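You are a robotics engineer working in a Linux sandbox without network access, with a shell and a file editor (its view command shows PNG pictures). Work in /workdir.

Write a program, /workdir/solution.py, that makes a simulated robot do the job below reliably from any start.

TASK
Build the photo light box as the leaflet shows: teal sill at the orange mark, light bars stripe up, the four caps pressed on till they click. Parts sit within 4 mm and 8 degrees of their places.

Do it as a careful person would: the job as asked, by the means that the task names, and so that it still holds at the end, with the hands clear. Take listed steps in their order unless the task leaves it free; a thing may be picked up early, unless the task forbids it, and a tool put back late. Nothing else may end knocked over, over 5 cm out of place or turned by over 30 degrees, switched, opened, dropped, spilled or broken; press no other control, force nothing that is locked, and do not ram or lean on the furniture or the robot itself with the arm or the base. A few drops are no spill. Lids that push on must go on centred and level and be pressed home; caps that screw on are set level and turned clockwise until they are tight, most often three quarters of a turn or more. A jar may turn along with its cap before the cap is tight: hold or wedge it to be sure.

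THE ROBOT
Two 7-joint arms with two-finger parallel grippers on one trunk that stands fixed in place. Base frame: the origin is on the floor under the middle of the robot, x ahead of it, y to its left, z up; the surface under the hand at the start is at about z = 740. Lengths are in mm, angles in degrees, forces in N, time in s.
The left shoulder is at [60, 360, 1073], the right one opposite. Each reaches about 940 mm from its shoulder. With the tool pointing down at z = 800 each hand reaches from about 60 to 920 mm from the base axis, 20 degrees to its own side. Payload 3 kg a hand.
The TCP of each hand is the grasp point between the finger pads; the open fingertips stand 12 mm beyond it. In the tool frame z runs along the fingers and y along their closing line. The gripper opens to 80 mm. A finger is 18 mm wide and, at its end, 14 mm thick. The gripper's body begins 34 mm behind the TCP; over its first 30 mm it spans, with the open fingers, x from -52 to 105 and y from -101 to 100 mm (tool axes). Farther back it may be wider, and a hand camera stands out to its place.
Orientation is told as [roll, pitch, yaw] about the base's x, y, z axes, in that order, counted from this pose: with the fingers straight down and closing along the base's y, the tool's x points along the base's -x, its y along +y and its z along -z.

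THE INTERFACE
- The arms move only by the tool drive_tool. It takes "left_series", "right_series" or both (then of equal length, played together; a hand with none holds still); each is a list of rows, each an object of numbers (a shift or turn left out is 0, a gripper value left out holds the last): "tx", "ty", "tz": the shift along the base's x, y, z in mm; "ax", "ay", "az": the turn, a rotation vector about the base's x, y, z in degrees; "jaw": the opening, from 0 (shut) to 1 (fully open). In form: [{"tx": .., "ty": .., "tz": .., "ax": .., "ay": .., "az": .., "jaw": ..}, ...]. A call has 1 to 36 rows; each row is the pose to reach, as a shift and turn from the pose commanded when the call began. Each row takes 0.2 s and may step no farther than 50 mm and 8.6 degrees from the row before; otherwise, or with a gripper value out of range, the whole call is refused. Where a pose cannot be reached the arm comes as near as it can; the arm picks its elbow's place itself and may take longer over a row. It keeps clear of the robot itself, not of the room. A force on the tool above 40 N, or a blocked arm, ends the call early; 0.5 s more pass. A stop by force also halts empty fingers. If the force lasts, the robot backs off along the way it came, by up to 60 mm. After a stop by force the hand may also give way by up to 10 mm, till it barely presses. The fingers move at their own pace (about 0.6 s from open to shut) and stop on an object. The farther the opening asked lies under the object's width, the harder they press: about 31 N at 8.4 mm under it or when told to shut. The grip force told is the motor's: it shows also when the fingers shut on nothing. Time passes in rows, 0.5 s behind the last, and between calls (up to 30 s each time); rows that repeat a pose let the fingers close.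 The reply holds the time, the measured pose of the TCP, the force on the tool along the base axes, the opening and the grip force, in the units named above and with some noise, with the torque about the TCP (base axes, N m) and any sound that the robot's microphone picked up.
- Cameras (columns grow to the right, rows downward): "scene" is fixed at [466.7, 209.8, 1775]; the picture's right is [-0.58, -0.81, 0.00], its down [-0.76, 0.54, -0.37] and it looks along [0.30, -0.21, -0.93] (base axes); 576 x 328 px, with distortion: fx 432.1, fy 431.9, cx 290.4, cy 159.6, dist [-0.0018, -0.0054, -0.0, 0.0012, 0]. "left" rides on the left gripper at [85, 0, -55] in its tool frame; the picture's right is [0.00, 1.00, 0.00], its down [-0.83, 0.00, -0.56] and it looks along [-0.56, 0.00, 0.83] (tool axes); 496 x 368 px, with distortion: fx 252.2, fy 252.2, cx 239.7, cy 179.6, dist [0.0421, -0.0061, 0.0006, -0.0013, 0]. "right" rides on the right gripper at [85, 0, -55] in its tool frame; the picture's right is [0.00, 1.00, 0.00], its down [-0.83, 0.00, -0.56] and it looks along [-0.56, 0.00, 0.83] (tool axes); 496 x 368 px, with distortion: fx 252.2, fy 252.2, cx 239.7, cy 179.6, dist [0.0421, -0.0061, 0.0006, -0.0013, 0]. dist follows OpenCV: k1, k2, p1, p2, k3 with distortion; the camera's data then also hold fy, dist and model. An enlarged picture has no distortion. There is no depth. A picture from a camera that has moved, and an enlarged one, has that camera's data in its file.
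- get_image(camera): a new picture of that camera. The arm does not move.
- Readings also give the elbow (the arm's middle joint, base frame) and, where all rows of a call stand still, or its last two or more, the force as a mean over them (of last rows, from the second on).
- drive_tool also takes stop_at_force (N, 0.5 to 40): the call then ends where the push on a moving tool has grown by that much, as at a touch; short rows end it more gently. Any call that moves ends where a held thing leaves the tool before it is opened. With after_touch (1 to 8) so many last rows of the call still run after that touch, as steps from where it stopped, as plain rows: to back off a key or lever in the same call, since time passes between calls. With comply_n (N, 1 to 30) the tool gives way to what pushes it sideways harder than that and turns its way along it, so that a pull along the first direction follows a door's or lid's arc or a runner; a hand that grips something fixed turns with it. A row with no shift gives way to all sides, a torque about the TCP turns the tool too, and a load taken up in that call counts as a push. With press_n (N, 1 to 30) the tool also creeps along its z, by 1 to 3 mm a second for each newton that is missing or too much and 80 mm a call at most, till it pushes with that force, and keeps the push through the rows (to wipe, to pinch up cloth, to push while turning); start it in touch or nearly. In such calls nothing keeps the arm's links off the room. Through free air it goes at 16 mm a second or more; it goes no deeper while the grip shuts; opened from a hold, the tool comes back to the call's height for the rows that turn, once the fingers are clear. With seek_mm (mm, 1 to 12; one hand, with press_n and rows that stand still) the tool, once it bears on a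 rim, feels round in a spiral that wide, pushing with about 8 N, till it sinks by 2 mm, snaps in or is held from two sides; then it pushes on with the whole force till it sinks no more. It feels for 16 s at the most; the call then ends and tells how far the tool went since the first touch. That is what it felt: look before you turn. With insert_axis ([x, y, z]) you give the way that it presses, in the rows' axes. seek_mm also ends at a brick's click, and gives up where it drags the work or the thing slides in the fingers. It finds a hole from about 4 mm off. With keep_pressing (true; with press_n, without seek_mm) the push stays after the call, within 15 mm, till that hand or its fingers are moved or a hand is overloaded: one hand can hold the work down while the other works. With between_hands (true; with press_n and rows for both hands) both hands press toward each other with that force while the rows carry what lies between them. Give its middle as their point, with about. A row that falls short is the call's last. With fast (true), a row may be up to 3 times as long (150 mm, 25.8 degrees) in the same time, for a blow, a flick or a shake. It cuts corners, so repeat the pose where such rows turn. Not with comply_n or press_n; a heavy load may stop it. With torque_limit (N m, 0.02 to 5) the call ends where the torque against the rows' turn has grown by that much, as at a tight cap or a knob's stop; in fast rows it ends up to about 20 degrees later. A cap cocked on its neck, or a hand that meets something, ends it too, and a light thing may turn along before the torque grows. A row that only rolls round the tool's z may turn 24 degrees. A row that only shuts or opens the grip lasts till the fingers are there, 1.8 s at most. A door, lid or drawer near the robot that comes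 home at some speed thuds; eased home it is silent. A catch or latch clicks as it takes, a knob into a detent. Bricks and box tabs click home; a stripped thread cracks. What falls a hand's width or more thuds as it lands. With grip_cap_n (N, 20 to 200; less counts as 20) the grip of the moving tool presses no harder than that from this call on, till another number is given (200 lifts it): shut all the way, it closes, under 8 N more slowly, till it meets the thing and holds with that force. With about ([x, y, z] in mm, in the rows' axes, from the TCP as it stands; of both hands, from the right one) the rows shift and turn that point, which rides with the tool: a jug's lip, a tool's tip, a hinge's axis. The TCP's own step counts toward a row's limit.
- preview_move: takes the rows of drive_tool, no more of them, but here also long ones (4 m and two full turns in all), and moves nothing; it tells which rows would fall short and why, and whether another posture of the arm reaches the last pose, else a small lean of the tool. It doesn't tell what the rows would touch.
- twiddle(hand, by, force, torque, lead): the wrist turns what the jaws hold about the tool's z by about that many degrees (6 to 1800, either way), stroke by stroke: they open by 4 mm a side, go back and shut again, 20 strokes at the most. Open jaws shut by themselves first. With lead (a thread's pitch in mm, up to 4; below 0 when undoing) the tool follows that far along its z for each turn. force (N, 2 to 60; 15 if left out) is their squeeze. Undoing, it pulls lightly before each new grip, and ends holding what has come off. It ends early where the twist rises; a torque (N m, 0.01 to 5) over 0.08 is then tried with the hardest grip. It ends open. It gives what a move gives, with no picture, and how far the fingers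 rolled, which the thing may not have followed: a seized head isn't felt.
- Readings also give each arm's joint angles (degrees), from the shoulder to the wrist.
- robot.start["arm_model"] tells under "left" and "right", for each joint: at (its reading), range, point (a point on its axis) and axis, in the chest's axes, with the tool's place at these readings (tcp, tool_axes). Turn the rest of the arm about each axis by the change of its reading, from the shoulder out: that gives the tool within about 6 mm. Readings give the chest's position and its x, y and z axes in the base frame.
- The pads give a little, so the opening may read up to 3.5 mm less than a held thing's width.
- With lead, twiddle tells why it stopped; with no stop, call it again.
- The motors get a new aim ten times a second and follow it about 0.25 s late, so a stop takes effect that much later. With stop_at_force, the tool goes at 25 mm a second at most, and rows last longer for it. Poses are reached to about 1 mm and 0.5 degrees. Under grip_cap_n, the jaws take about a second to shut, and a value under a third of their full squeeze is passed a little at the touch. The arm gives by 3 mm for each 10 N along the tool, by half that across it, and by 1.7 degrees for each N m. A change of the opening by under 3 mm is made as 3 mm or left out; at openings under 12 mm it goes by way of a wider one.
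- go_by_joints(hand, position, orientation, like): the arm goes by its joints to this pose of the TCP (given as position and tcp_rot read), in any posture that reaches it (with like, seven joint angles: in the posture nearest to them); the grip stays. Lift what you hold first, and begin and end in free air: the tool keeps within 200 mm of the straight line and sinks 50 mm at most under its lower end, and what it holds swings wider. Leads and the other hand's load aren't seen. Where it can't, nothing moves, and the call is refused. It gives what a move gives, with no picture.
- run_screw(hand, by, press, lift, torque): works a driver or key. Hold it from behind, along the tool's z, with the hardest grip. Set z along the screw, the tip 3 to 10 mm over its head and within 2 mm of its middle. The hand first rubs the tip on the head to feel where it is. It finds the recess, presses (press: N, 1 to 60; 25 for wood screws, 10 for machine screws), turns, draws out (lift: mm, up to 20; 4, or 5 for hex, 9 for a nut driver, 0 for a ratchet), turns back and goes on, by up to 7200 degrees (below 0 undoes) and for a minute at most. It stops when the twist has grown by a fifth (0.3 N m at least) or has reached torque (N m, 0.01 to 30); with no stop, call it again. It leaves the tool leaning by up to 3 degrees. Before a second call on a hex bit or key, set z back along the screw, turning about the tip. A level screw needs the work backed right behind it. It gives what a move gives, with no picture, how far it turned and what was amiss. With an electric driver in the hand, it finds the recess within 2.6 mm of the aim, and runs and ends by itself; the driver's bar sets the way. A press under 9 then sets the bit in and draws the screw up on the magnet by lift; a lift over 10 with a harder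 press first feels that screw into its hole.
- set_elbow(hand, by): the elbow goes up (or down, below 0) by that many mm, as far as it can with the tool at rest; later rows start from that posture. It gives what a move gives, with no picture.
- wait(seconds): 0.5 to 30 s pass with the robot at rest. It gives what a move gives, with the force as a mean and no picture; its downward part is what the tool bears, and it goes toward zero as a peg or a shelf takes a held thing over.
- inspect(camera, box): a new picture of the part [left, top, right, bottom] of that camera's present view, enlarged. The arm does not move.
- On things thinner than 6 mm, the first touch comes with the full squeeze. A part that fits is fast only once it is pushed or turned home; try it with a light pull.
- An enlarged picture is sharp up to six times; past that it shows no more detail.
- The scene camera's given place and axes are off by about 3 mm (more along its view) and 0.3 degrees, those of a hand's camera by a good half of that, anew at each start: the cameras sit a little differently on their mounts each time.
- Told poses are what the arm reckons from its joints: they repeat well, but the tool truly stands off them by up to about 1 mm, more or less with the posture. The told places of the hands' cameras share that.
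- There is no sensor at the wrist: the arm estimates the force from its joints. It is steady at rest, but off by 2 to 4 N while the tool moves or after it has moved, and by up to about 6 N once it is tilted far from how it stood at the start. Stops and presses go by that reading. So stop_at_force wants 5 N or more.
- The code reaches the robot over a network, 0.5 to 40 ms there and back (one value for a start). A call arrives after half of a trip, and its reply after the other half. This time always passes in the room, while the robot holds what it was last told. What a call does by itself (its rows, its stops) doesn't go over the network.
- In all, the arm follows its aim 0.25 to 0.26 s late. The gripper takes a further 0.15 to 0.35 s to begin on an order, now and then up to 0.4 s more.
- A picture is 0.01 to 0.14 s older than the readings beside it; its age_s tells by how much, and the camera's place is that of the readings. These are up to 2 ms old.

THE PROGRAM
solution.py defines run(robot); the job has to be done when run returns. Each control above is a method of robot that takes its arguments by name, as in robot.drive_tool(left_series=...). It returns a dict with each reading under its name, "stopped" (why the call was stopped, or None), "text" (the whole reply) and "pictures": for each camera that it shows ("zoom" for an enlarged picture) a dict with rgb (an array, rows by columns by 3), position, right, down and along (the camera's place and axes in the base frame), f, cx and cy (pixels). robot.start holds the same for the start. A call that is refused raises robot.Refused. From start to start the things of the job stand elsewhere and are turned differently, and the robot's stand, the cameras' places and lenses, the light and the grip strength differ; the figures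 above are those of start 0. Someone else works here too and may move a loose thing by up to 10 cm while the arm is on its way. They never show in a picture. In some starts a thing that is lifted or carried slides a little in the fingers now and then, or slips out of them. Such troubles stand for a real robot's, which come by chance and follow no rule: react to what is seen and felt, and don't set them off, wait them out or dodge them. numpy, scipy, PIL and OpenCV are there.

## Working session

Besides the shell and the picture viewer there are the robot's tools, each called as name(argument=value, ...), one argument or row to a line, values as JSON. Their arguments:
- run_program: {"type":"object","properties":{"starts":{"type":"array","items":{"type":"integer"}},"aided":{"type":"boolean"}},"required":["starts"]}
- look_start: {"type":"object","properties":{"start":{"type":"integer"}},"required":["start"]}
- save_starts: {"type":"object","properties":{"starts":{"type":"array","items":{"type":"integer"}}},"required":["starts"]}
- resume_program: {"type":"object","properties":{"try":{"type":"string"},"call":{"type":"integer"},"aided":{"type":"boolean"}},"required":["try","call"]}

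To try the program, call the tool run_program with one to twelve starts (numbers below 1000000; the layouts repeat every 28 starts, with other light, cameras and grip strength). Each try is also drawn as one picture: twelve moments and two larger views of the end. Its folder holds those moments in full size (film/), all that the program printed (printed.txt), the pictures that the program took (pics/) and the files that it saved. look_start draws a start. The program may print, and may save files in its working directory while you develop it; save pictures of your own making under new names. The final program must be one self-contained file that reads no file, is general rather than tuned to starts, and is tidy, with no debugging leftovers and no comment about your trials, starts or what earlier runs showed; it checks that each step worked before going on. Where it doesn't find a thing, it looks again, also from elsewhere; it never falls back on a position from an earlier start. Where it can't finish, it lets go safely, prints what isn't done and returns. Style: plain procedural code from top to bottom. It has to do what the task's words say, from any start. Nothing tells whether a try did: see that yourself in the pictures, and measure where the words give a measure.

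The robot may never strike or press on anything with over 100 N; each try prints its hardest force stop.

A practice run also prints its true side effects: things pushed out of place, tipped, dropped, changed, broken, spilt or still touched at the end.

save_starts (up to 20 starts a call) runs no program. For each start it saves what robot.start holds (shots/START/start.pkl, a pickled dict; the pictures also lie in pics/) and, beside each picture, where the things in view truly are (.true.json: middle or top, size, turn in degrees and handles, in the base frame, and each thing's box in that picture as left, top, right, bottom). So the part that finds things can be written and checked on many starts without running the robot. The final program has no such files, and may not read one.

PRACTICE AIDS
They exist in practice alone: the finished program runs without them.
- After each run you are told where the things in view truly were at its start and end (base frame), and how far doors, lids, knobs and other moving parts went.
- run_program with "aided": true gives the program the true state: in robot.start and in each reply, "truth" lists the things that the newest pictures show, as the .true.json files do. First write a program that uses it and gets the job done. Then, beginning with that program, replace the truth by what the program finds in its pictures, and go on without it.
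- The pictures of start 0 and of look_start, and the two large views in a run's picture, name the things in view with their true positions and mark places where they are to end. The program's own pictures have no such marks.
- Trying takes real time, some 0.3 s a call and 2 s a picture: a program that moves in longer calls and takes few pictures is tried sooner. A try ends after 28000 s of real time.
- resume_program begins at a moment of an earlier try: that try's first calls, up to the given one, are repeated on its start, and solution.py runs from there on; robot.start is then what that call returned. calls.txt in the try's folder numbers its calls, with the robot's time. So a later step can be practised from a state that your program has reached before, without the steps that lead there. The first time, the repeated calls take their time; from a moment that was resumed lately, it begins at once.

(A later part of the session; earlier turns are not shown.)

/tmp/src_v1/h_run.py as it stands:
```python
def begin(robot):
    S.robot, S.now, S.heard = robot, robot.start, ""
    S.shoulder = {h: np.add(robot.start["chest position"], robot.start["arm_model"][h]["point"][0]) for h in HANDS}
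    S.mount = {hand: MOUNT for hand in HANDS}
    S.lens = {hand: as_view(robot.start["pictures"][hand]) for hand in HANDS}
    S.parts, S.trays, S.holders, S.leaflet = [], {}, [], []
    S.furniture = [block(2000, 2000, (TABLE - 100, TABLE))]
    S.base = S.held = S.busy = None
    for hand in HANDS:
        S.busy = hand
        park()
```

```bash
cd /workdir && cat src/g_build.py src/h_run.py
```

```text
# ---------------------------------------------------------------- measuring a part from close by

def landmarks(part):
    """A few points on the part that a picture of it should show."""
    if part.kind == "post" and part.place is not None:
        return put(part.at, corners([block(9, 9, (SHOULDER - 15, SHOULDER)), block(4, 4, (POST_LENGTH,) * 2)]))
    return put(part.at, corners(KINDS[part.kind].solids))


def look(hand, part, margin=8):
    return picture(hand, [part], landmarks(part), margin)


def measure(part, views, spread, search):
    """The part's pose from pictures of it, and the share of its edges that agree."""
    pivot = pose((0 if part.kind in SLABS else KINDS[part.kind].grip_height) * UP)
    return fit(views, KINDS[part.kind].outline, part.at, spread, search, pivot)


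def near_tip(part):
    """The tip of the held part that is nearest to the hand's camera."""
    return max(KINDS[part.kind].tips, key=lambda tip: put(part.in_hand, tip)[0])


def upper_corner(part):
    return near_tip(part) + 2 * KINDS[part.kind].solids[0][1][2] * UP


def measure_in_hand(hand, swings=(0,)):
    """Finds how the held part sits between the pads: as before, or slid down and swung by about these angles."""
    part, kind, post = S.held, KINDS[S.held.kind], S.held.kind == "post"
    guesses = [raised(tool(hand) @ pose(PAD * UP, (0, swing, 0)) @ pose(-PAD * UP) @ part.in_hand, -slide)
               for slide in ((1, 6, 12) if post else (2, 8)) for swing in swings]
    views = [picture(hand, [part], np.vstack([corners(moved(T, kind.solids)) for T in guesses]), 9)]
    if part.kind in SLABS:
        views.append(picture(hand, [part], put(guesses[0], [near_tip(part), upper_corner(part)]), 8))
    elif post:
        views.append(picture(hand, [part], np.array(guesses)[:, :3, 3], 22))
    elif part.kind == "roof":
        views.append(picture(hand, [part], corners(moved(guesses[0], kind.solids[1:])), 9))
    views = [dict(view, faint=post) for view in views]
    T, pivot = views[0]["tool"], inv(part.in_hand) @ pose(PAD * UP)
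    pivot = pose(pivot[:3, 3], (0, 0, yaw_of(pivot)))
    spin = 1.5 if part.kind == "roof" else 0.3
    snug = (0.9, 0.3, 0.6, 0.4, 0.4, spin) if part.kind in SLABS else (0.3, 0.3, 0.3, 0.4, 0.4, spin)
    wide = (1, 0.4, 6, 0.4, 0.4 if part.kind in SLABS else 5, spin)
    at, support = fit(views, kind.outline, T @ part.in_hand, snug, snug, pivot)
    slid, better = max((fit(views, kind.outline, guess, wide, wide, pivot) for guess in guesses), key=lambda f: f[1])
    if max(support, better) < 0.45 and len(swings) < 4:
        measure_in_hand(hand, range(-40, 41, 10))
    elif max(support, better) > 0.3:
        part.in_hand = inv(T) @ (slid if better > support + (0.04 if post else 0.1) else at)


def follow_slide(hand, slides=(0,)):
    """Finds by which of these amounts the held plate has slid down, and tells whether it still hangs level.

    Its foot is hard to see over the box, so this goes by its upper corner or, where that does not show, its upper edge.
    """
    part, corner = S.held, upper_corner(S.held)
    poses = [raised(tool(hand) @ part.in_hand, -slide) for slide in slides]
    view = picture(hand, [part], np.array([put(T, corner) for T in poses]), 7)
    end = fixed([line(corner - (0, 1.2, 0), corner + (0, 1.2, 0), 20)])
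    seen = np.minimum([fit([view], end, T, (0.4, 0.3, 0.4, 0, 0, 0))[1] for T in poses], 0.6)
    if seen.max() > 0.45:
        part.in_hand = inv(tool(hand)) @ poses[seen.argmax()]
        return True
    top = fixed([rectangle(69.45, 1.5, corner[2], (100, 20), 0.4)])
    view = picture(hand, [part], put(poses[0], [corner * (0.72, 1, 1)]), 11)
    at, support = fit([view], top, poses[0], (0.2, 0.3, 0.2, 0, 10, 0), (0, 0.5, 0, 0, 20, 0),
                      pose(put(inv(part.in_hand), PAD * UP)))
    return support > 0.4 and abs(turn_of(inv(poses[0]) @ at)[1]) < 6


def squared_up(in_hand, name):
    """How a part that stands so between the open pads will sit once they have shut on it."""
    pads, across = pose(PAD * UP), in_hand[1, :3]
    is_round = KINDS[name].turns == 24 or name == "roof"
    flat_side = unit(across * ((1, 1, 0) if is_round else np.abs(across) == np.abs(across).max()))
    turn = np.degrees(np.cross(in_hand[:3, :3] @ flat_side, (0, 1, 0)))
    in_hand = pads @ pose(turn=turn) @ inv(pads) @ in_hand
    return pose((0, -(in_hand @ KINDS[name].solids[0][0])[1, 3], 0)) @ in_hand


# ---------------------------------------------------------------- taking a part and letting go of it

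def close_in(hand, goal, out=UP):
    """Brings the open fingers round what they are to take; tells whether they got there."""
    follow(hand, [raised(goal, 45, out), raised(goal, 20, out)], 20)
    align(hand, raised(goal, 20, out), [PAD * UP], 0.6)
    stopped = shift(hand, goal[:3, 3] - tool(hand)[:3, 3], 4, stop_at_force=10)
    return not stopped or norm((goal - tool(hand))[:3, 3]) < 2.5


def reach_for(hand, part, reach, out, width):
    """Looks at the part from close by, twice, and brings the fingers round it."""
    if S.busy == hand and twisted(hand):
        park(hand)
    set_opening(hand, width)
    stand = raised(part.at @ reach, 60, out)
    travel(hand, viewpoint(hand, stand, landmarks(part), [part], part.at if part.kind in SLABS else None))
    first = look(hand, part, 10)
    at, support = measure(part, [first], part.spread, part.spread)
    if support < 0.45:
        raise missing(part)
    part.at = at
    if not close_in(hand, at @ reach, out):
        raise missing(part)
    second, spread = look(hand, part), np.r_[1.5, 1.5, 1.5, part.spread[3:] / 6]
    if measure(part, [second], spread, spread)[1] < 0.3:
        raise missing(part)
    part.at = part.origin = measure(part, [first, second], spread, spread)[0]


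def take(hand, part):
    """Shuts the fingers on the part between them and lifts it a little."""
    set_opening(hand, 0)
    part.in_hand = squared_up(inv(tool(hand)) @ part.at, part.kind)
    S.held = part
    gripped = holding(hand) and opening(hand) <= thickness(part, part.in_hand) + 6
    if not gripped or shift(hand, 30 * UP, 4, stop_at_force=25):
        let_go(hand)
        raise missing(part)


def fetch(plan):
    hand, part = plan.hand, plan.part
    part.at = part.at @ plan.pick_turn
    out = way_out(part.at @ plan.way.pads)
    reach_for(hand, part, grip_of(plan.way, plan.skew), out, open_width(part.kind, plan.skew))
    take(hand, part)
    measure_in_hand(hand)


def let_go(hand):
    part, S.held = S.held, None
    part.at = tool(hand) @ part.in_hand
    set_opening(hand, max(open_width(part.kind), opening(hand) + 8))


def lower(hand, depth, force):
    """Goes straight down by that much, slowly at both ends; tells whether something stopped it."""
    start = tool(hand)
    slow = np.arange(1, min(depth, 9), 1.0)
    end = np.arange(depth, max(depth - 7, slow.max(initial=0)), -1.0)[::-1]
    depths = np.r_[slow, np.arange(slow.max(initial=0) + 4, end.min(initial=depth), 4.0), end]
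    return drive(hand, [raised(start, -d) for d in depths], stop_at_force=force)


def set_down(hand, at):
    """Sets the held part down at that pose, away from the box, and lets go of it."""
    part = S.held
    travel(hand, raised(at, 35) @ inv(part.in_hand))
    lower(hand, 38, 6)
    let_go(hand)
    part.origin, part.lost = at, True
    shift(hand, 70 * UP, 10)


def drag(plan):
    """Draws a part along under a fingertip."""
    hand, part = plan.hand, plan.part
    set_opening(hand, plan.opening)
    travel(hand, raised(plan.tool, 50))
    follow(hand, [raised(plan.tool, 12)], 15)
    part.lost = True
    if lower(hand, 22, 6):
        low = raised(tool(hand), -5)
        drive(hand, [low] * 2 + between(low, pose(plan.by) @ low, 6))
        part.at = part.origin = pose(plan.by) @ part.at
    shift(hand, 60 * UP, 10)


def grip_afresh(plan):
    """Stands the held plate on a tray, lets it settle between the fingers and takes it as planned."""
    hand, part, reach = plan.hand, plan.part, grip_of(plan.way)
    spot, cost = free_spot(hand, part, [reach, inv(part.in_hand)], room=30)
    if not np.isfinite(cost):
        return
    travel(hand, raised(spot, 45) @ inv(part.in_hand))
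    lower(hand, 50, 6)
    part.at, S.held = spot, None
    for _ in range(3):
        spot = part.at
        set_opening(hand, 11)
        follow(hand, [spot @ reach], 8)
        align(hand, spot @ reach, [PAD * UP], 1)
        set_opening(hand, 0)
        at, support = measure(part, [look(hand, part, 25)], (12, 1, 1, 0.5, 0.2, 0.5), (25, 1.5, 1, 0, 0, 0))
        part.at = spot @ pose(((inv(spot) @ at)[0, 3] * (support > 0.45), 0, 0))
        if norm((part.at - spot)[:3, 3]) < 3:
            break
    take(hand, part)
    measure_in_hand(hand)


# ---------------------------------------------------------------- getting a fallen plate or beam back

def meeting(giver, held, taken):
    """Where to hold a part for the other hand, so that both tools lean alike toward each other; and what it costs."""
    at, a, b = np.eye(4), held[:3, 2], taken[:3, 2]
    at[:3, :3] = Rotation.align_vectors([unit(np.array([0.3, 0, -1])), (0, -SIDE[giver], 0)],
                                        [unit(a + b), unit(a - b)])[0].as_matrix()
    middle = np.r_[np.clip(S.base.at[0, 3], 450, 660), np.clip(S.held.origin[1, 3], -120, 120), TABLE + 310]
    at[:3, 3] = middle - put(at, (held + taken)[:3, 3] / 2)
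    hand = PALM + finger_solids(50)
    gap = gaps(*arm_boxes(giver, (at @ held)[None], hand), moved(at @ taken, hand))[0]
    cost = strain(giver, (at @ held)[None], (0,))[0] + strain(other_hand(giver), (at @ taken)[None], (0,))[0]
    return at, cost - a @ b + (30 - gap) / 5 if gap > 8 else np.inf


def withdraw(hand):
    set_opening(hand, 45)
    shift(hand, -70 * tool(hand)[:3, 2], 12)
    park(hand)


def hand_over(grip):
    """Passes the held part to the other hand, which takes it with that grip."""
    giver, taker, part = S.busy, other_hand(S.busy), S.held
    held, width = inv(part.in_hand), thickness(part, inv(grip)) + 24
    travel(giver, meeting(giver, held, grip)[0] @ held)
    part.at = tool(giver) @ part.in_hand
    set_opening(taker, width)
    go_to(taker, max((part.at @ grip @ pose((0, 45 * s, -80)) for s in SIGNS), key=lambda T: T[2, 3] - T[0, 3]))
    rest()
    spread = (4, 1, 5, 1 if part.kind in SLABS else 8, 6, 1)
    at, support = fit([look(taker, part, 20)], KINDS[part.kind].outline, part.at, spread, spread, held @ pose(PAD * UP))
    part.at = at if support > 0.45 else part.at
    follow(taker, [part.at @ grip @ pose(-45 * UP)], 20)
    if not drive(taker, between(tool(taker), part.at @ grip, 5, True), stop_at_force=14):
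        set_opening(taker, 0)
    if opening(taker) > width - 12 or not holding(taker, inv(grip)):
        raise Trouble(f"the {taker} hand did not get hold of the {part.kind}")
    part.in_hand, S.busy = squared_up(inv(tool(taker)) @ part.at, part.kind), taker
    withdraw(giver)


def same_poses(name):
    """The turns of a plate or a beam that leave it as it was."""
    middle = KINDS[name].solids[0][0]
    turns = [(0, 0, 0), (0, 0, 180)] + [(180, 0, 0), (0, 180, 0)] * (name != "bar")
    return [middle @ pose(turn=turn) @ inv(middle) for turn in turns]


def turn_upright(hand):
    """Has the other hand hold the part by an end or a corner and roll it, and takes it back by its upper side."""
    part, half = S.held, KINDS[S.held.kind].solids[0][1]
    ends = [grip_of(SimpleNamespace(pads=frame @ pose((s * (length - 16), 0, height - 10 - 6 * abs(s))), lean=45 * s))
            for frame, (length, width, height) in sides_of(part.kind) if width == half.min() and height == half.max()
            for s in (SIGNS if length > 20 else (0,))]
    upper = grip_of(SimpleNamespace(pads=pose(KINDS[part.kind].grip_height * UP), lean=0))
    options = list(product(ends, [turn @ upper for turn in same_poses(part.kind)]))
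    costs = [meeting(hand, inv(part.in_hand), end)[1] + meeting(other_hand(hand), end, grip)[1]
             for end, grip in options]
    if not np.isfinite(min(costs)):
        raise Trouble(f"the hands cannot turn the {part.kind} over")
    for grip in options[np.argmin(costs)]:
        hand_over(grip)


def salvage(plan):
    """Takes a plate or a beam as it lies and gets it upright between the fingers."""
    hand, part, way = plan.hand, plan.part, plan.way
    reach_for(hand, part, grip_of(way), way_out(part.at @ way.pads), way.opening)
    if way.rise > 2:
        set_opening(hand, 0)
        shift(hand, way.rise * UP, 2, stop_at_force=25)
        pads = way.edge @ pose((PAD_TIP - way.depth - 2) * UP)
        part.at = tool(hand) @ inv(grip_of(SimpleNamespace(pads=pads, lean=way.lean)))
    take(hand, part)
    if not way.upright:
        turn_upright(hand)
    part.in_hand = max((part.in_hand @ turn for turn in same_poses(part.kind)), key=lambda T: np.trace(T @ DOWN))
    part.at = tool(hand) @ part.in_hand
    if part.kind in SLABS:
        S.plan = plan.then
        grip_afresh(S.plan)
    else:
        plan.spot = free_spot(hand, part, [inv(part.in_hand)])[0]


# ---------------------------------------------------------------- the base

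def arms_at_roof():
    """For each hand, the boxes of its arm in all the ways in which it reaches the roof."""
    arms = []
    for hand in S.hands:
        tools = np.array([loose("roof")[0].at @ spun(yaw) @ grip_of(way)
                          for way in ways_to_hold(hand, "roof") for yaw in (0, 180)])
        arms.append(arm_boxes(hand, tools[np.isfinite(strain(hand, tools, (0,)))], PALM))
    return arms


def working_spot():
    """Where between the trays the hands reach the base well, and the finished box does not bar the way to the roof."""
    room = part_solids([S.base]) + [solid for name, tray in S.trays.items()
                                    for solid in moved(tray, [block(TRAYS[name]["x"], TRAYS[name]["y"], (-8, 20))])]
    shifts = put(S.bench, [(x, y, 0) for x in range(-200, 151, 5) for y in range(-100, 101, 5)]) - S.bench[:3, 3]
    cost = 0.02 * norm(shifts) ** 2
    for name, weight in (("rail", 2), ("bar", 1)):
        away = S.base.at[:3, 3] + shifts - S.shoulder[nearest_hand(tray_middle(name))]
        cost += weight * np.maximum(norm(away[:, :2]) - 690, 0) ** 2
    arms, best = arms_at_roof(), None
    for by in shifts[np.argsort(cost)]:
        at, way = pose(by) @ S.base.at, np.array([[pose(t * by + 16 * UP) @ S.base.at] for t in (0.3, 0.6, 1)])
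        along = put(inv(S.bench) @ at, corners([block(95, 95, 0)]))[:, 0]
        if not by.any() or (gaps(way, np.array([[95.0, 95, 16]]), room).min() > 12
                            and along.min() > S.front - 20 and along.max() < S.back + 15):
            best = at if best is None else best
            if any((gaps(*arm, moved(at, [block(88, 88, (0, 172))])) > 12).any() for arm in arms):
                return at
    return best


def measure_base(hand, turn=3):
    """Measures the base anew; gives its pose as this hand sees it from where it stands."""
    at, support = measure(S.base, [look(hand, S.base)], (2, 2, 1.5, 0.3, 0.3, 0.5), (6, 6, 2, 0, 0, turn))
    if support < 0.4:
        raise missing(S.base)
    S.base.at = flat(at[:3, 3], yaw_of(at))
    return at


def draw_base_near():
    """Slides the bare base by its peg to where both hands can work on it."""
    way = (working_spot() - S.base.at)[:3, 3]
    if norm(way) < 15:
        return
    hand = nearest_hand(S.base.at[:3, 3])
    ways = ways_to_hold(hand, "base")
    facing = spun(heading(hand, S.base.at[:3, 3]) - yaw_of(S.base.at))
    tools = np.array([facing @ grip_of(way) for way in ways])
    cost = strain(hand, S.base.at @ tools, (0, 60)) + crowding(hand, S.base, S.base.at @ tools, (0,))
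    if not np.isfinite(cost.min()):
        return
    reach = tools[(cost + [way.cost for way in ways]).argmin()]
    set_opening(hand, 26)
    travel(hand, raised(S.base.at @ reach, 90))
    measure_base(hand)
    if not close_in(hand, S.base.at @ reach):
        raise missing(S.base)
    set_opening(hand, 0)
    if opening(hand) < 5:
        raise missing(S.base)
    shift(hand, 3 * UP, 2)
    start = tool(hand)[:3, 3]
    for _ in range(4):
        if not shift(hand, start + way - tool(hand)[:3, 3], 2.5, stop_at_force=16):
            break
    S.base.at = pose((tool(hand)[:3, 3] - start) * (1, 1, 0)) @ S.base.at
    set_opening(hand, 26)
    shift(hand, 120 * UP, 25)
    rest()
    measure_base(hand, turn=10)


# ---------------------------------------------------------------- putting a part in its place

NUDGES = [(0, 0, 0), (0, 0, 0), (0.8, 0.6, 0), (-0.8, -0.6, 0), (0.8, -0.6, 0), (-0.8, 0.6, 0)]


def measure_placed(hand, parts, near):
    """Measures parts of the box anew, from two sides."""
    points, views = np.vstack([landmarks(part) for part in parts]), []
    for shun in (False, True):
        travel(hand, viewpoint(hand, near, points, parts, shun=tool(hand) if shun else None))
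        rest()
        views.append([look(hand, part) for part in parts])
    for part, both in zip(parts, zip(*views)):
        at, support = measure(part, both, (2, 2, 1.5, 0.5, 0.5, 1), (4, 4, 2, 0, 0, 1.5 * (part.kind in BEAMS)))
        if support < 0.3:
            raise missing(S.base)
        part.at = at


def measure_opening(hand):
    """Looks at the rails and bars between which the roof is to go."""
    over = drawn_in(hand, flat(S.base.at[:3, 3], heading(hand, S.base.at[:3, 3])) @ pose((-30, 0, 290)) @ DOWN)
    travel(hand, over)
    set_opening(hand, 80)
    measure_placed(hand, placed(*BEAMS), over)


def find_place(hand, name, place, hover):
    """Looks at what the part is to meet and gives its place in the room."""
    if name == "roof":
        beams = placed(*BEAMS)
        errors = [inv(S.base.at @ beam.place) @ beam.at for beam in beams]
        off = sum(error[1, 3] * beam.at[:3, 1] for error, beam in zip(errors, beams)) / 2
        return pose(off * (1, 1, 0)) @ S.base.at @ spun(np.mean([yaw_of(e) for e in errors])) @ place
    if name in ("plinth", "post"):
        rim = put(S.base.at @ pose(place[:3, 3] * (1, 1, 0)), SOCKET_EDGES[:, :3] - (PITCH, PITCH, 0))
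        rim = rim if name == "post" else put(S.base.at, all_round(SOCKET_EDGES)[::4, :3])
        travel(hand, viewpoint(hand, hover, rim, [S.base]))
        rest()
        base = measure_base(hand)
        if name == "plinth":
            return S.base.at @ place
        guess = base @ pose((place[0, 3] - PITCH, place[1, 3] - PITCH, 0))
        at, support = fit([picture(hand, [S.base], rim, 12)], fixed([SOCKET_EDGES]), guess, (1.5, 1.5, 0, 0, 0, 0),
                          (2, 2, 0, 0, 0, 0))
        mouth = put(at if support > 0.6 else guess, (PITCH, PITCH, DECK))
        return flat(mouth - SOCKET_DEPTH * UP, yaw_of(base @ place))
    posts = [min(placed("post"), key=lambda post: norm(post.place[:2, 3] - tip[:2]))
             for tip in put(place, KINDS[name].tips)]
    measure_placed(hand, posts, hover)
    seen = np.array([put(post.at, SHOULDER * UP) for post in posts])
    meant = np.array([put(S.base.at @ post.place, SHOULDER * UP) for post in posts])
    a, b = meant - meant.mean(0), seen - seen.mean(0)
    turn = np.degrees(np.arctan2(np.cross(a, b)[:, 2].sum(), dot(a[:, :2], b[:, :2]).sum()))
    return flat(seen.mean(0), turn) @ pose(-meant.mean(0)) @ S.base.at @ place


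def heights_over(hand, target):
    """How high the held part's tips still are over their places."""
    return put(inv(target) @ tool(hand) @ S.held.in_hand, KINDS[S.held.kind].tips)[:, 2]


def press_cap(hand, target):
    """Pushes on till the cap is heard to snap, or bears a firm push at its full depth."""
    before = S.now[hand + "_force"][2]
    for _ in range(14):
        if any("snap" in sound or "click" in sound for sound in S.heard):
            return True
        if S.now[hand + "_force"][2] - min(before, 0) > 28 or drive(hand, [raised(tool(hand), -1.5)] * 2):
            break
    return heights_over(hand, target).mean() < 0.3


def insert(plan, target):
    """Lowers the held part from over its place into it; tells whether it went all the way."""
    hand, part, name = plan.hand, plan.part, plan.part.kind
    if name in SLABS and not follow_slide(hand, np.arange(0, 18, 1.5)) and plan.tries < 3:
        return False
    tips = put(part.in_hand, KINDS[name].tips)
    if name in SLABS:
        align(hand, raised(target, ENTRY[name] + 32) @ inv(part.in_hand), tips, 0.5)
        if lower(hand, 28, 7):
            return False
    align(hand, raised(target, ENTRY[name] + 4) @ inv(part.in_hand), tips, 0.3)
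    if name in SLABS:
        lower(hand, 19, 8)
        if plan.tries < 4 and not follow_slide(hand):
            return False
    S.heard = []
    for force in (8, 13):
        lower(hand, heights_over(hand, target).mean() + (0 if plan.fall else 3) - plan.fall, force)
        if not plan.fall + 2.5 < heights_over(hand, target).mean() < ENTRY[name] - (1 if name == "cap" else 3):
            break
    if name == "cap":
        if heights_over(hand, target).mean() > 4.5:
            act("drive_tool", **{hand + "_series": [{}] * 2}, press_n=12, seek_mm=3, insert_axis=[0, 0, -1])
        return heights_over(hand, target).mean() < 4.5 and press_cap(hand, target)
    may_fall = 15 if name in SLABS else dict(post=18, roof=2.5).get(name, 4)
    return heights_over(hand, target).mean() < plan.fall + may_fall


def in_place(hand, part):
    """Whether a part that was let go is seen where it belongs, from here or from farther off."""
    for again in (False, True):
        if again:
            travel(hand, viewpoint(hand, raised(tool(hand), 30), landmarks(part), [part],
                                   part.at if part.kind in SLABS else None))
        rest()
        at, support = measure(part, [look(hand, part)], (2, 2, 2, 1, 1, 1), (2, 2, 4, 1, 1, 1))
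        off = norm(put(at, KINDS[part.kind].tips) - put(part.at, KINDS[part.kind].tips)).max()
        if support > (0.42 if part.kind in SLABS else 0.55) and off < 4 + 3 * again:
            return True
    return False


def seat(plan):
    hand, part, name = plan.hand, plan.part, plan.part.kind
    nudge, before = NUDGES[plan.tries % len(NUDGES)], part.in_hand
    plan.tries += 1
    target = find_place(hand, name, plan.place, raised(S.base.at @ plan.place, hover_height(name)) @ inv(before))
    aim = target @ pose(nudge)
    aside = (-0.3, 0.3)[plan.tries % 2] * (S.base.at - aim)[:3, 3] * (1, 1, 0) * (name == "post")
    travel(hand, drawn_in(hand, pose(aside) @ raised(aim, hover_height(name)) @ inv(before)))
    if name not in SLABS:
        measure_in_hand(hand, (0, -8, 8) if plan.tries > 1 else (0,))
    if norm(turn_of(inv(before) @ part.in_hand)) > 12:
        raise Trouble(f"the {name} has swung in the fingers")
    if not insert(plan, aim):
        shift(hand, (hover_height(name) - heights_over(hand, target).mean()) * UP, 8)
        if name in SLABS:
            grip_afresh(plan)
        raise Trouble(f"the {name} did not go in")
    let_go(hand)
    part.at, part.place = target, plan.place
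    shift(hand, 70 * UP, 15)
    if not in_place(hand, part):
        part.place = None
        raise missing(part)


# ---------------------------------------------------------------- the job

def begin(robot):
    S.robot, S.now, S.heard, S.attempt = robot, robot.start, [], 0
    S.shoulder = {h: np.add(robot.start["chest position"], robot.start["arm_model"][h]["point"][0]) for h in HANDS}
    S.hands, S.mount = HANDS, {hand: MOUNT for hand in HANDS}
    S.lens = {hand: as_view(robot.start["pictures"][hand]) for hand in HANDS}
    S.parts, S.trays, S.holders, S.leaflet = [], {}, [], []
    S.furniture = [block(2000, 2000, (TABLE - 100, TABLE))]
    S.base = S.held = S.busy = S.plan = None


def park_both():
    for hand in sorted(HANDS, key=lambda hand: hand != S.busy):
        S.busy = hand
        park(hand)


def back_off():
    """After a mishap: notes a part that is gone from the fingers, and lifts the hand clear."""
    hand = S.busy
    if hand is None:
        return
    act("wait", seconds=1.5)
    if S.held and not holding(hand):
        S.held.lost = True
        let_go(hand)
    elif not S.held and opening(hand) < 15:
        set_opening(hand, 26)
    if norm((tool(other_hand(hand)) - parking(other_hand(hand)))[:3, 3]) > 30:
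        withdraw(other_hand(hand))
    if tool(hand)[2, 3] < TABLE + 280:
        shift(hand, (40 if S.held else 90) * UP, 8, stop_at_force=25)


def persist(step, *arguments):
    """Does a step; after a mishap it backs off, looks for the base if that has moved, and tries again."""
    for S.attempt in range(12):
        try:
            if S.attempt:
                back_off()
            if S.base and S.base.lost:
                find_base_again()
            return step(*arguments)
        except Stuck:
            raise
        except Trouble as trouble:
            print(f"Trying again: {trouble}.")
            last = trouble
    raise last


def next_move(name, place):
    """Plans for the parts of a kind as they were last seen or, if no hand gets at them so, after another look."""
    for part in loose(name):
        if part.lost:
            find_again(part)
    if not placed(*KINDS):
        draw_base_near()
    try:
        return choose(loose(name), place)
    except Stuck:
        for part in loose(name):
            find_again(part)
        return choose(loose(name), place)


def install(name, place):
    """Fills one place with a part of that kind."""
    for _ in range(8):
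        if not S.held:
            S.plan = next_move(name, place)
            if name == "roof":
                measure_opening(S.plan.hand)
            S.plan.action(S.plan)
        if S.held and S.plan.place is None:
            set_down(S.busy, S.plan.spot)
        elif S.held and (S.plan.tries < 4 or name in SLABS):
            return seat(S.plan)
        elif S.held:
            set_down(S.busy, free_spot(S.busy, S.held, [inv(S.held.in_hand)])[0])
    raise Trouble(f"the {name} does not come to lie so that it can be put in")


def build():
    """Goes through the leaflet's steps. A part that others hem in waits till they are in, as long as it still fits."""
    waiting = []
    for name, places in STEPS:
        for late, place in waiting:
            if LATEST[late] == name:
                persist(install, late, place)
        for place in sorted(places, key=lambda place: -norm((S.base.at @ place)[:2, 3])):
            try:
                persist(install, name, place)
            except Stuck:
                if name not in LATEST:
                    raise
                waiting.append((name, place))


def retire():
    """Puts back what is still in the hand and takes the hands out of the way."""
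    if S.held:
        set_down(S.busy, S.held.origin)
    park_both()


def run(robot):
    begin(robot)
    try:
        persist(park_both)
        persist(survey)
        for hand in S.hands:
            persist(calibrate, hand)
        for name in TRAYS:
            persist(take_stock, name)
        build()
        print("The light box is built.")
    except Trouble as trouble:
        left = [name for name, places in STEPS if len(placed(name)) < len(places)]
        print(f"Stopped, as {trouble}. Not yet in place: {', '.join(left)}.")
    try:
        persist(retire)
    except Trouble as trouble:
        print(f"The hands could not be taken out of the way: {trouble}.")
```

```bash
cd /workdir && cat dev/build.sh dev/x7.py dev/sum.sh && cat dev/hooks.py && dev/build.sh dev/hooks.py dev/x7.py && python -c "import ast;ast.parse(open('solution.py').read())" && wc -l solution.py
```

```text
#!/bin/bash
cd /workdir; cat src/*.py > solution.py
for f in "$@"; do cat $f >> solution.py; done
python3 -c "import runpy;assert 'run' in runpy.run_path('solution.py');print('built')"
python3 -m pyflakes solution.py 2>/dev/null | grep -v "redefinition\|imported but" | head
DEV.save=2
#!/bin/bash
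for d in /workdir/runs/$1_*; do echo "== $(basename $d)"; grep -E "PRINT|MISS|FOUND|FORCED|SHIFT|DRAG|GRAB|SALVAGED|HANDOVER|handed|took|Traceback|Error|passed its limit" $d/log.txt | sed -e 's/PRINT //' -e 's/Trying again: //' -e 's/array//g' | grep -v "slipped out" | cut -c1-150 | uniq -c | sed 's/^ *1 //'; done

# ======== dev hooks
import pickle, time, sys, os, traceback
np.set_printoptions(precision=2, suppress=True, linewidth=200)
DEV=SimpleNamespace(n=0, calls=0, save=1, truth=[])
_fit=fit
NAME=dict(base='light box base',plinth='show plinth',post='grooved post',backdrop='backdrop panel',diffuser='diffuser panel',sill='front sill',rail='side rail',bar='light bar',cap='corner cap',roof='diffuser roof')
CZ=dict(base=22,plinth=11,post=79.5,backdrop=52.5,diffuser=52.5,sill=14,rail=4,bar=5,cap=7,roof=13)
_print=print
def log(*a,**k):
    with open('log.txt','a') as f: _print(*a,file=f,**k)
def print(*a,**k):
    log('PRINT',*a); _print(DEV.calls,*[str(x)[:130] for x in a],**k)
def slim(v): return dict({k:x for k,x in v.items() if isinstance(k,str)},image=v['image'].astype(np.uint8))
def state(): return dict({k:v for k,v in vars(S).items() if k not in('robot','now','lens')},plan=None)
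def draw_fit(views,outline,T):
    ims=[]
    for v in views:
        im=np.clip(v['image'],0,255).astype(np.uint8).copy()
        p=edge_points(v,outline,T)
        if len(p['pixels']):
            o,cl=nearest_edges(p,0.4); ok=cl*np.exp(-0.5*(o/(1.8*max(0.5,0.12*p['scale'])))**2)>0.4
            for u,k in zip(p['pixels'],ok): cv2.circle(im,(int(round(u[0]*16)),int(round(u[1]*16))),14,(0,255,0) if k else (255,0,255),-1,cv2.LINE_AA,4)
        ims.append(im)
    return np.hstack([i[:min(len(j) for j in ims)] for i in ims])[...,::-1]
def fit(views, outline, guess, spread, search=None, pivot=np.eye(4)):
    T,s=_fit(views,outline,guess,spread,search,pivot)
    fr=sys._getframe(1); fr=fr.f_back if fr.f_code.co_name.startswith('<') else fr
    who=fr.f_code.co_name
    if who=='best_fit' or (who=='follow_slide' and s<0.3 and len(fr.f_locals['slides'])>1): return T,s
    DEV.n+=1; c=inv(guess@pivot)@T@pivot
    log(f'  fit{DEV.n} {who} sup {s:.2f} at {T[:3,3]} d {c[:3,3]} {turn_of(c)}')
    if DEV.save:
        cv2.imwrite(f'fit{DEV.n:03d}.jpg',draw_fit(views,outline,T))
        pickle.dump(dict(views=[slim(v) for v in views],guess=guess,spread=spread,search=search,who=who,T=T,held=S.held,piv=pivot,kind=[k for k in KINDS if KINDS[k].outline is outline]),open(f'fit{DEV.n:03d}.pkl','wb')) if DEV.save==2 else None
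    return T,s
_act=act
def act(name, **a):
    DEV.calls+=1; r=_act(name,**a)
    if 'left_position' in r and name not in('inspect','get_image'):
        open('joints.txt','a').write(f"{DEV.calls} {name} "+' '.join(f"{r[h+'_position']} {r[h+'_tcp_rot']} {r[h+'_joint angles']} {r[h+'_force']} {r[h+'_grip_width']}" for h in HANDS if h==S.busy)+'\n')
    if r.get('stopped'): log('  STOP',DEV.calls,r['stopped'].split('; the commanded')[0])
    if 'truth' in r and name in('inspect','get_image'):
        tr=r['truth']; tr=tr['things'] if isinstance(tr,dict) else tr; DEV.truth+=tr
        open('truth.txt','a').write(f"{DEV.calls} fit{DEV.n+1} t{r.get('time')} held {S.held.kind if S.held else None}: "+'; '.join(f"{t['name']} {t['centre']} {t['yaw']} {t['tilt']}" for t in tr)+'\n')
    DEV.text=r['text']
    for l in r['text'].split('\n') if name!='preview_move' else ():
        if any(w in l for w in('sound','click','thud','short','heard')): log('  TEXT',DEV.calls,l)
    return r
def checkpoint(tag):
    d=state(); d['lens']={h:dict(slim(v),image=np.zeros(v['image'].shape,np.uint8)) for h,v in S.lens.items()}
    pickle.dump(d,open(f'state_{DEV.calls}.pkl','wb')); log('== checkpoint',tag,'call',DEV.calls,'t',S.now['time'])
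def restore(robot,path):
    vars(S).update(pickle.load(open(path,'rb'))); S.robot=robot; S.now=robot.start
    DEV.calls=int(path.split('_')[-1][:-4])
    if 'left_position' not in S.now: rest()
_fetch=fetch
def fetch(plan):
    log('PLAN' if plan.place is not None else 'SHIFT',plan.part.kind,plan.hand,round(plan.cost,1),plan.way.lean,plan.way.pads[:3,3],plan.skew,getattr(plan,'fall',0)); _fetch(plan)
_lower=lower
def lower(hand,depth,force):
    r=_lower(hand,depth,force)
    if getattr(DEV,'aim',None) is not None and S.held: log('   lowered',put(inv(DEV.aim)@tool(hand)@S.held.in_hand,KINDS[S.held.kind].tips).ravel(),S.now[hand+'_force'])
    return r
_insert=insert
def insert(plan,aim):
    DEV.aim=aim
    try:
        ok=_insert(plan,aim)
        if not ok: picture(plan.hand,[],put(tool(plan.hand)@plan.part.in_hand,KINDS[plan.part.kind].tips),25); log('   MISS',DEV.calls)
        return ok
    finally: DEV.aim=None
_install=install
def install(name,place):
    _install(name,place); checkpoint(name)
_looks_at=looks_at
def looks_at(*a):
    r=_looks_at(*a); DEV.looks.append((a,[[slim(v) for v in vs] for vs in r])); return r
_find_again=find_again
def find_again(part):
    DEV.looks=[]; DEV.truth=[]; before=pickle.dumps((state(),part)); c=DEV.calls; t=time.time(); checkpoint('lost '+part.kind)
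    try: _find_again(part); m=put(part.at,CZ[part.kind]*UP); tr=min([u for u in DEV.truth if u['name']==NAME[part.kind]],key=lambda u:norm(u['centre']-m),default=None); log('FOUND',part.kind,m,'tilt',round(tilt_of(part.at)),f'{time.time()-t:.0f}s',tr and ('err',m-tr['centre'],tr['tilt'])); checkpoint('found '+part.kind)
    finally: pickle.dump(dict(before=before,looks=DEV.looks,truth=DEV.truth,found=None if part.lost else part.at),open(f'lost_{c}_{part.kind}.pkl','wb'))
job=_run=run
def run(robot):
    try: job(robot)
    except Exception as e:
        log(traceback.format_exc()); _print('CRASH',repr(e))
        act('get_image',camera='scene')
        for h in HANDS: act('get_image',camera=h)
_salvage=salvage
def salvage(plan):
    w=plan.way; T=plan.part.at@grip_of(w)
    log('GRAB',plan.part.kind,plan.hand,f'cost {plan.cost:.0f} skew {w.skew} lean {w.lean} depth {w.depth} rise {w.rise:.0f} upright {w.upright} open {w.opening:.0f} tooltilt {180-tilt_of(T):.0f} edge',(plan.part.at@w.edge)[:3,3],'call',DEV.calls); _salvage(plan); log('SALVAGED',DEV.calls)
_hand_over=hand_over
def hand_over(grip):
    log('HANDOVER',S.busy,DEV.calls); _hand_over(grip); log('  handed',opening(S.busy))
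_choose=choose
def choose(parts,place):
    t=time.time()
    try: return _choose(parts,place)
    finally:
        if time.time()-t>5: log(f'  choose took {time.time()-t:.0f}s')

_drag=drag
def drag(plan):
    log('DRAG',plan.part.kind,plan.hand,'by',plan.by,'open',plan.opening,'tooltilt',round(180-tilt_of(plan.tool)),'call',DEV.calls); _drag(plan)
_previewed=previewed
def previewed(hand,stops,laps):
    DEV.text=''; r=_previewed(hand,stops,laps)
    if not r or len(stops)==4: log('  PREVIEW',DEV.calls,hand,len(stops),'laps',laps,'tilts',round(180-tilt_of(tool(hand))),round(180-tilt_of(stops[-1])),DEV.text[:170])
    return r
built
2297 solution.py
```

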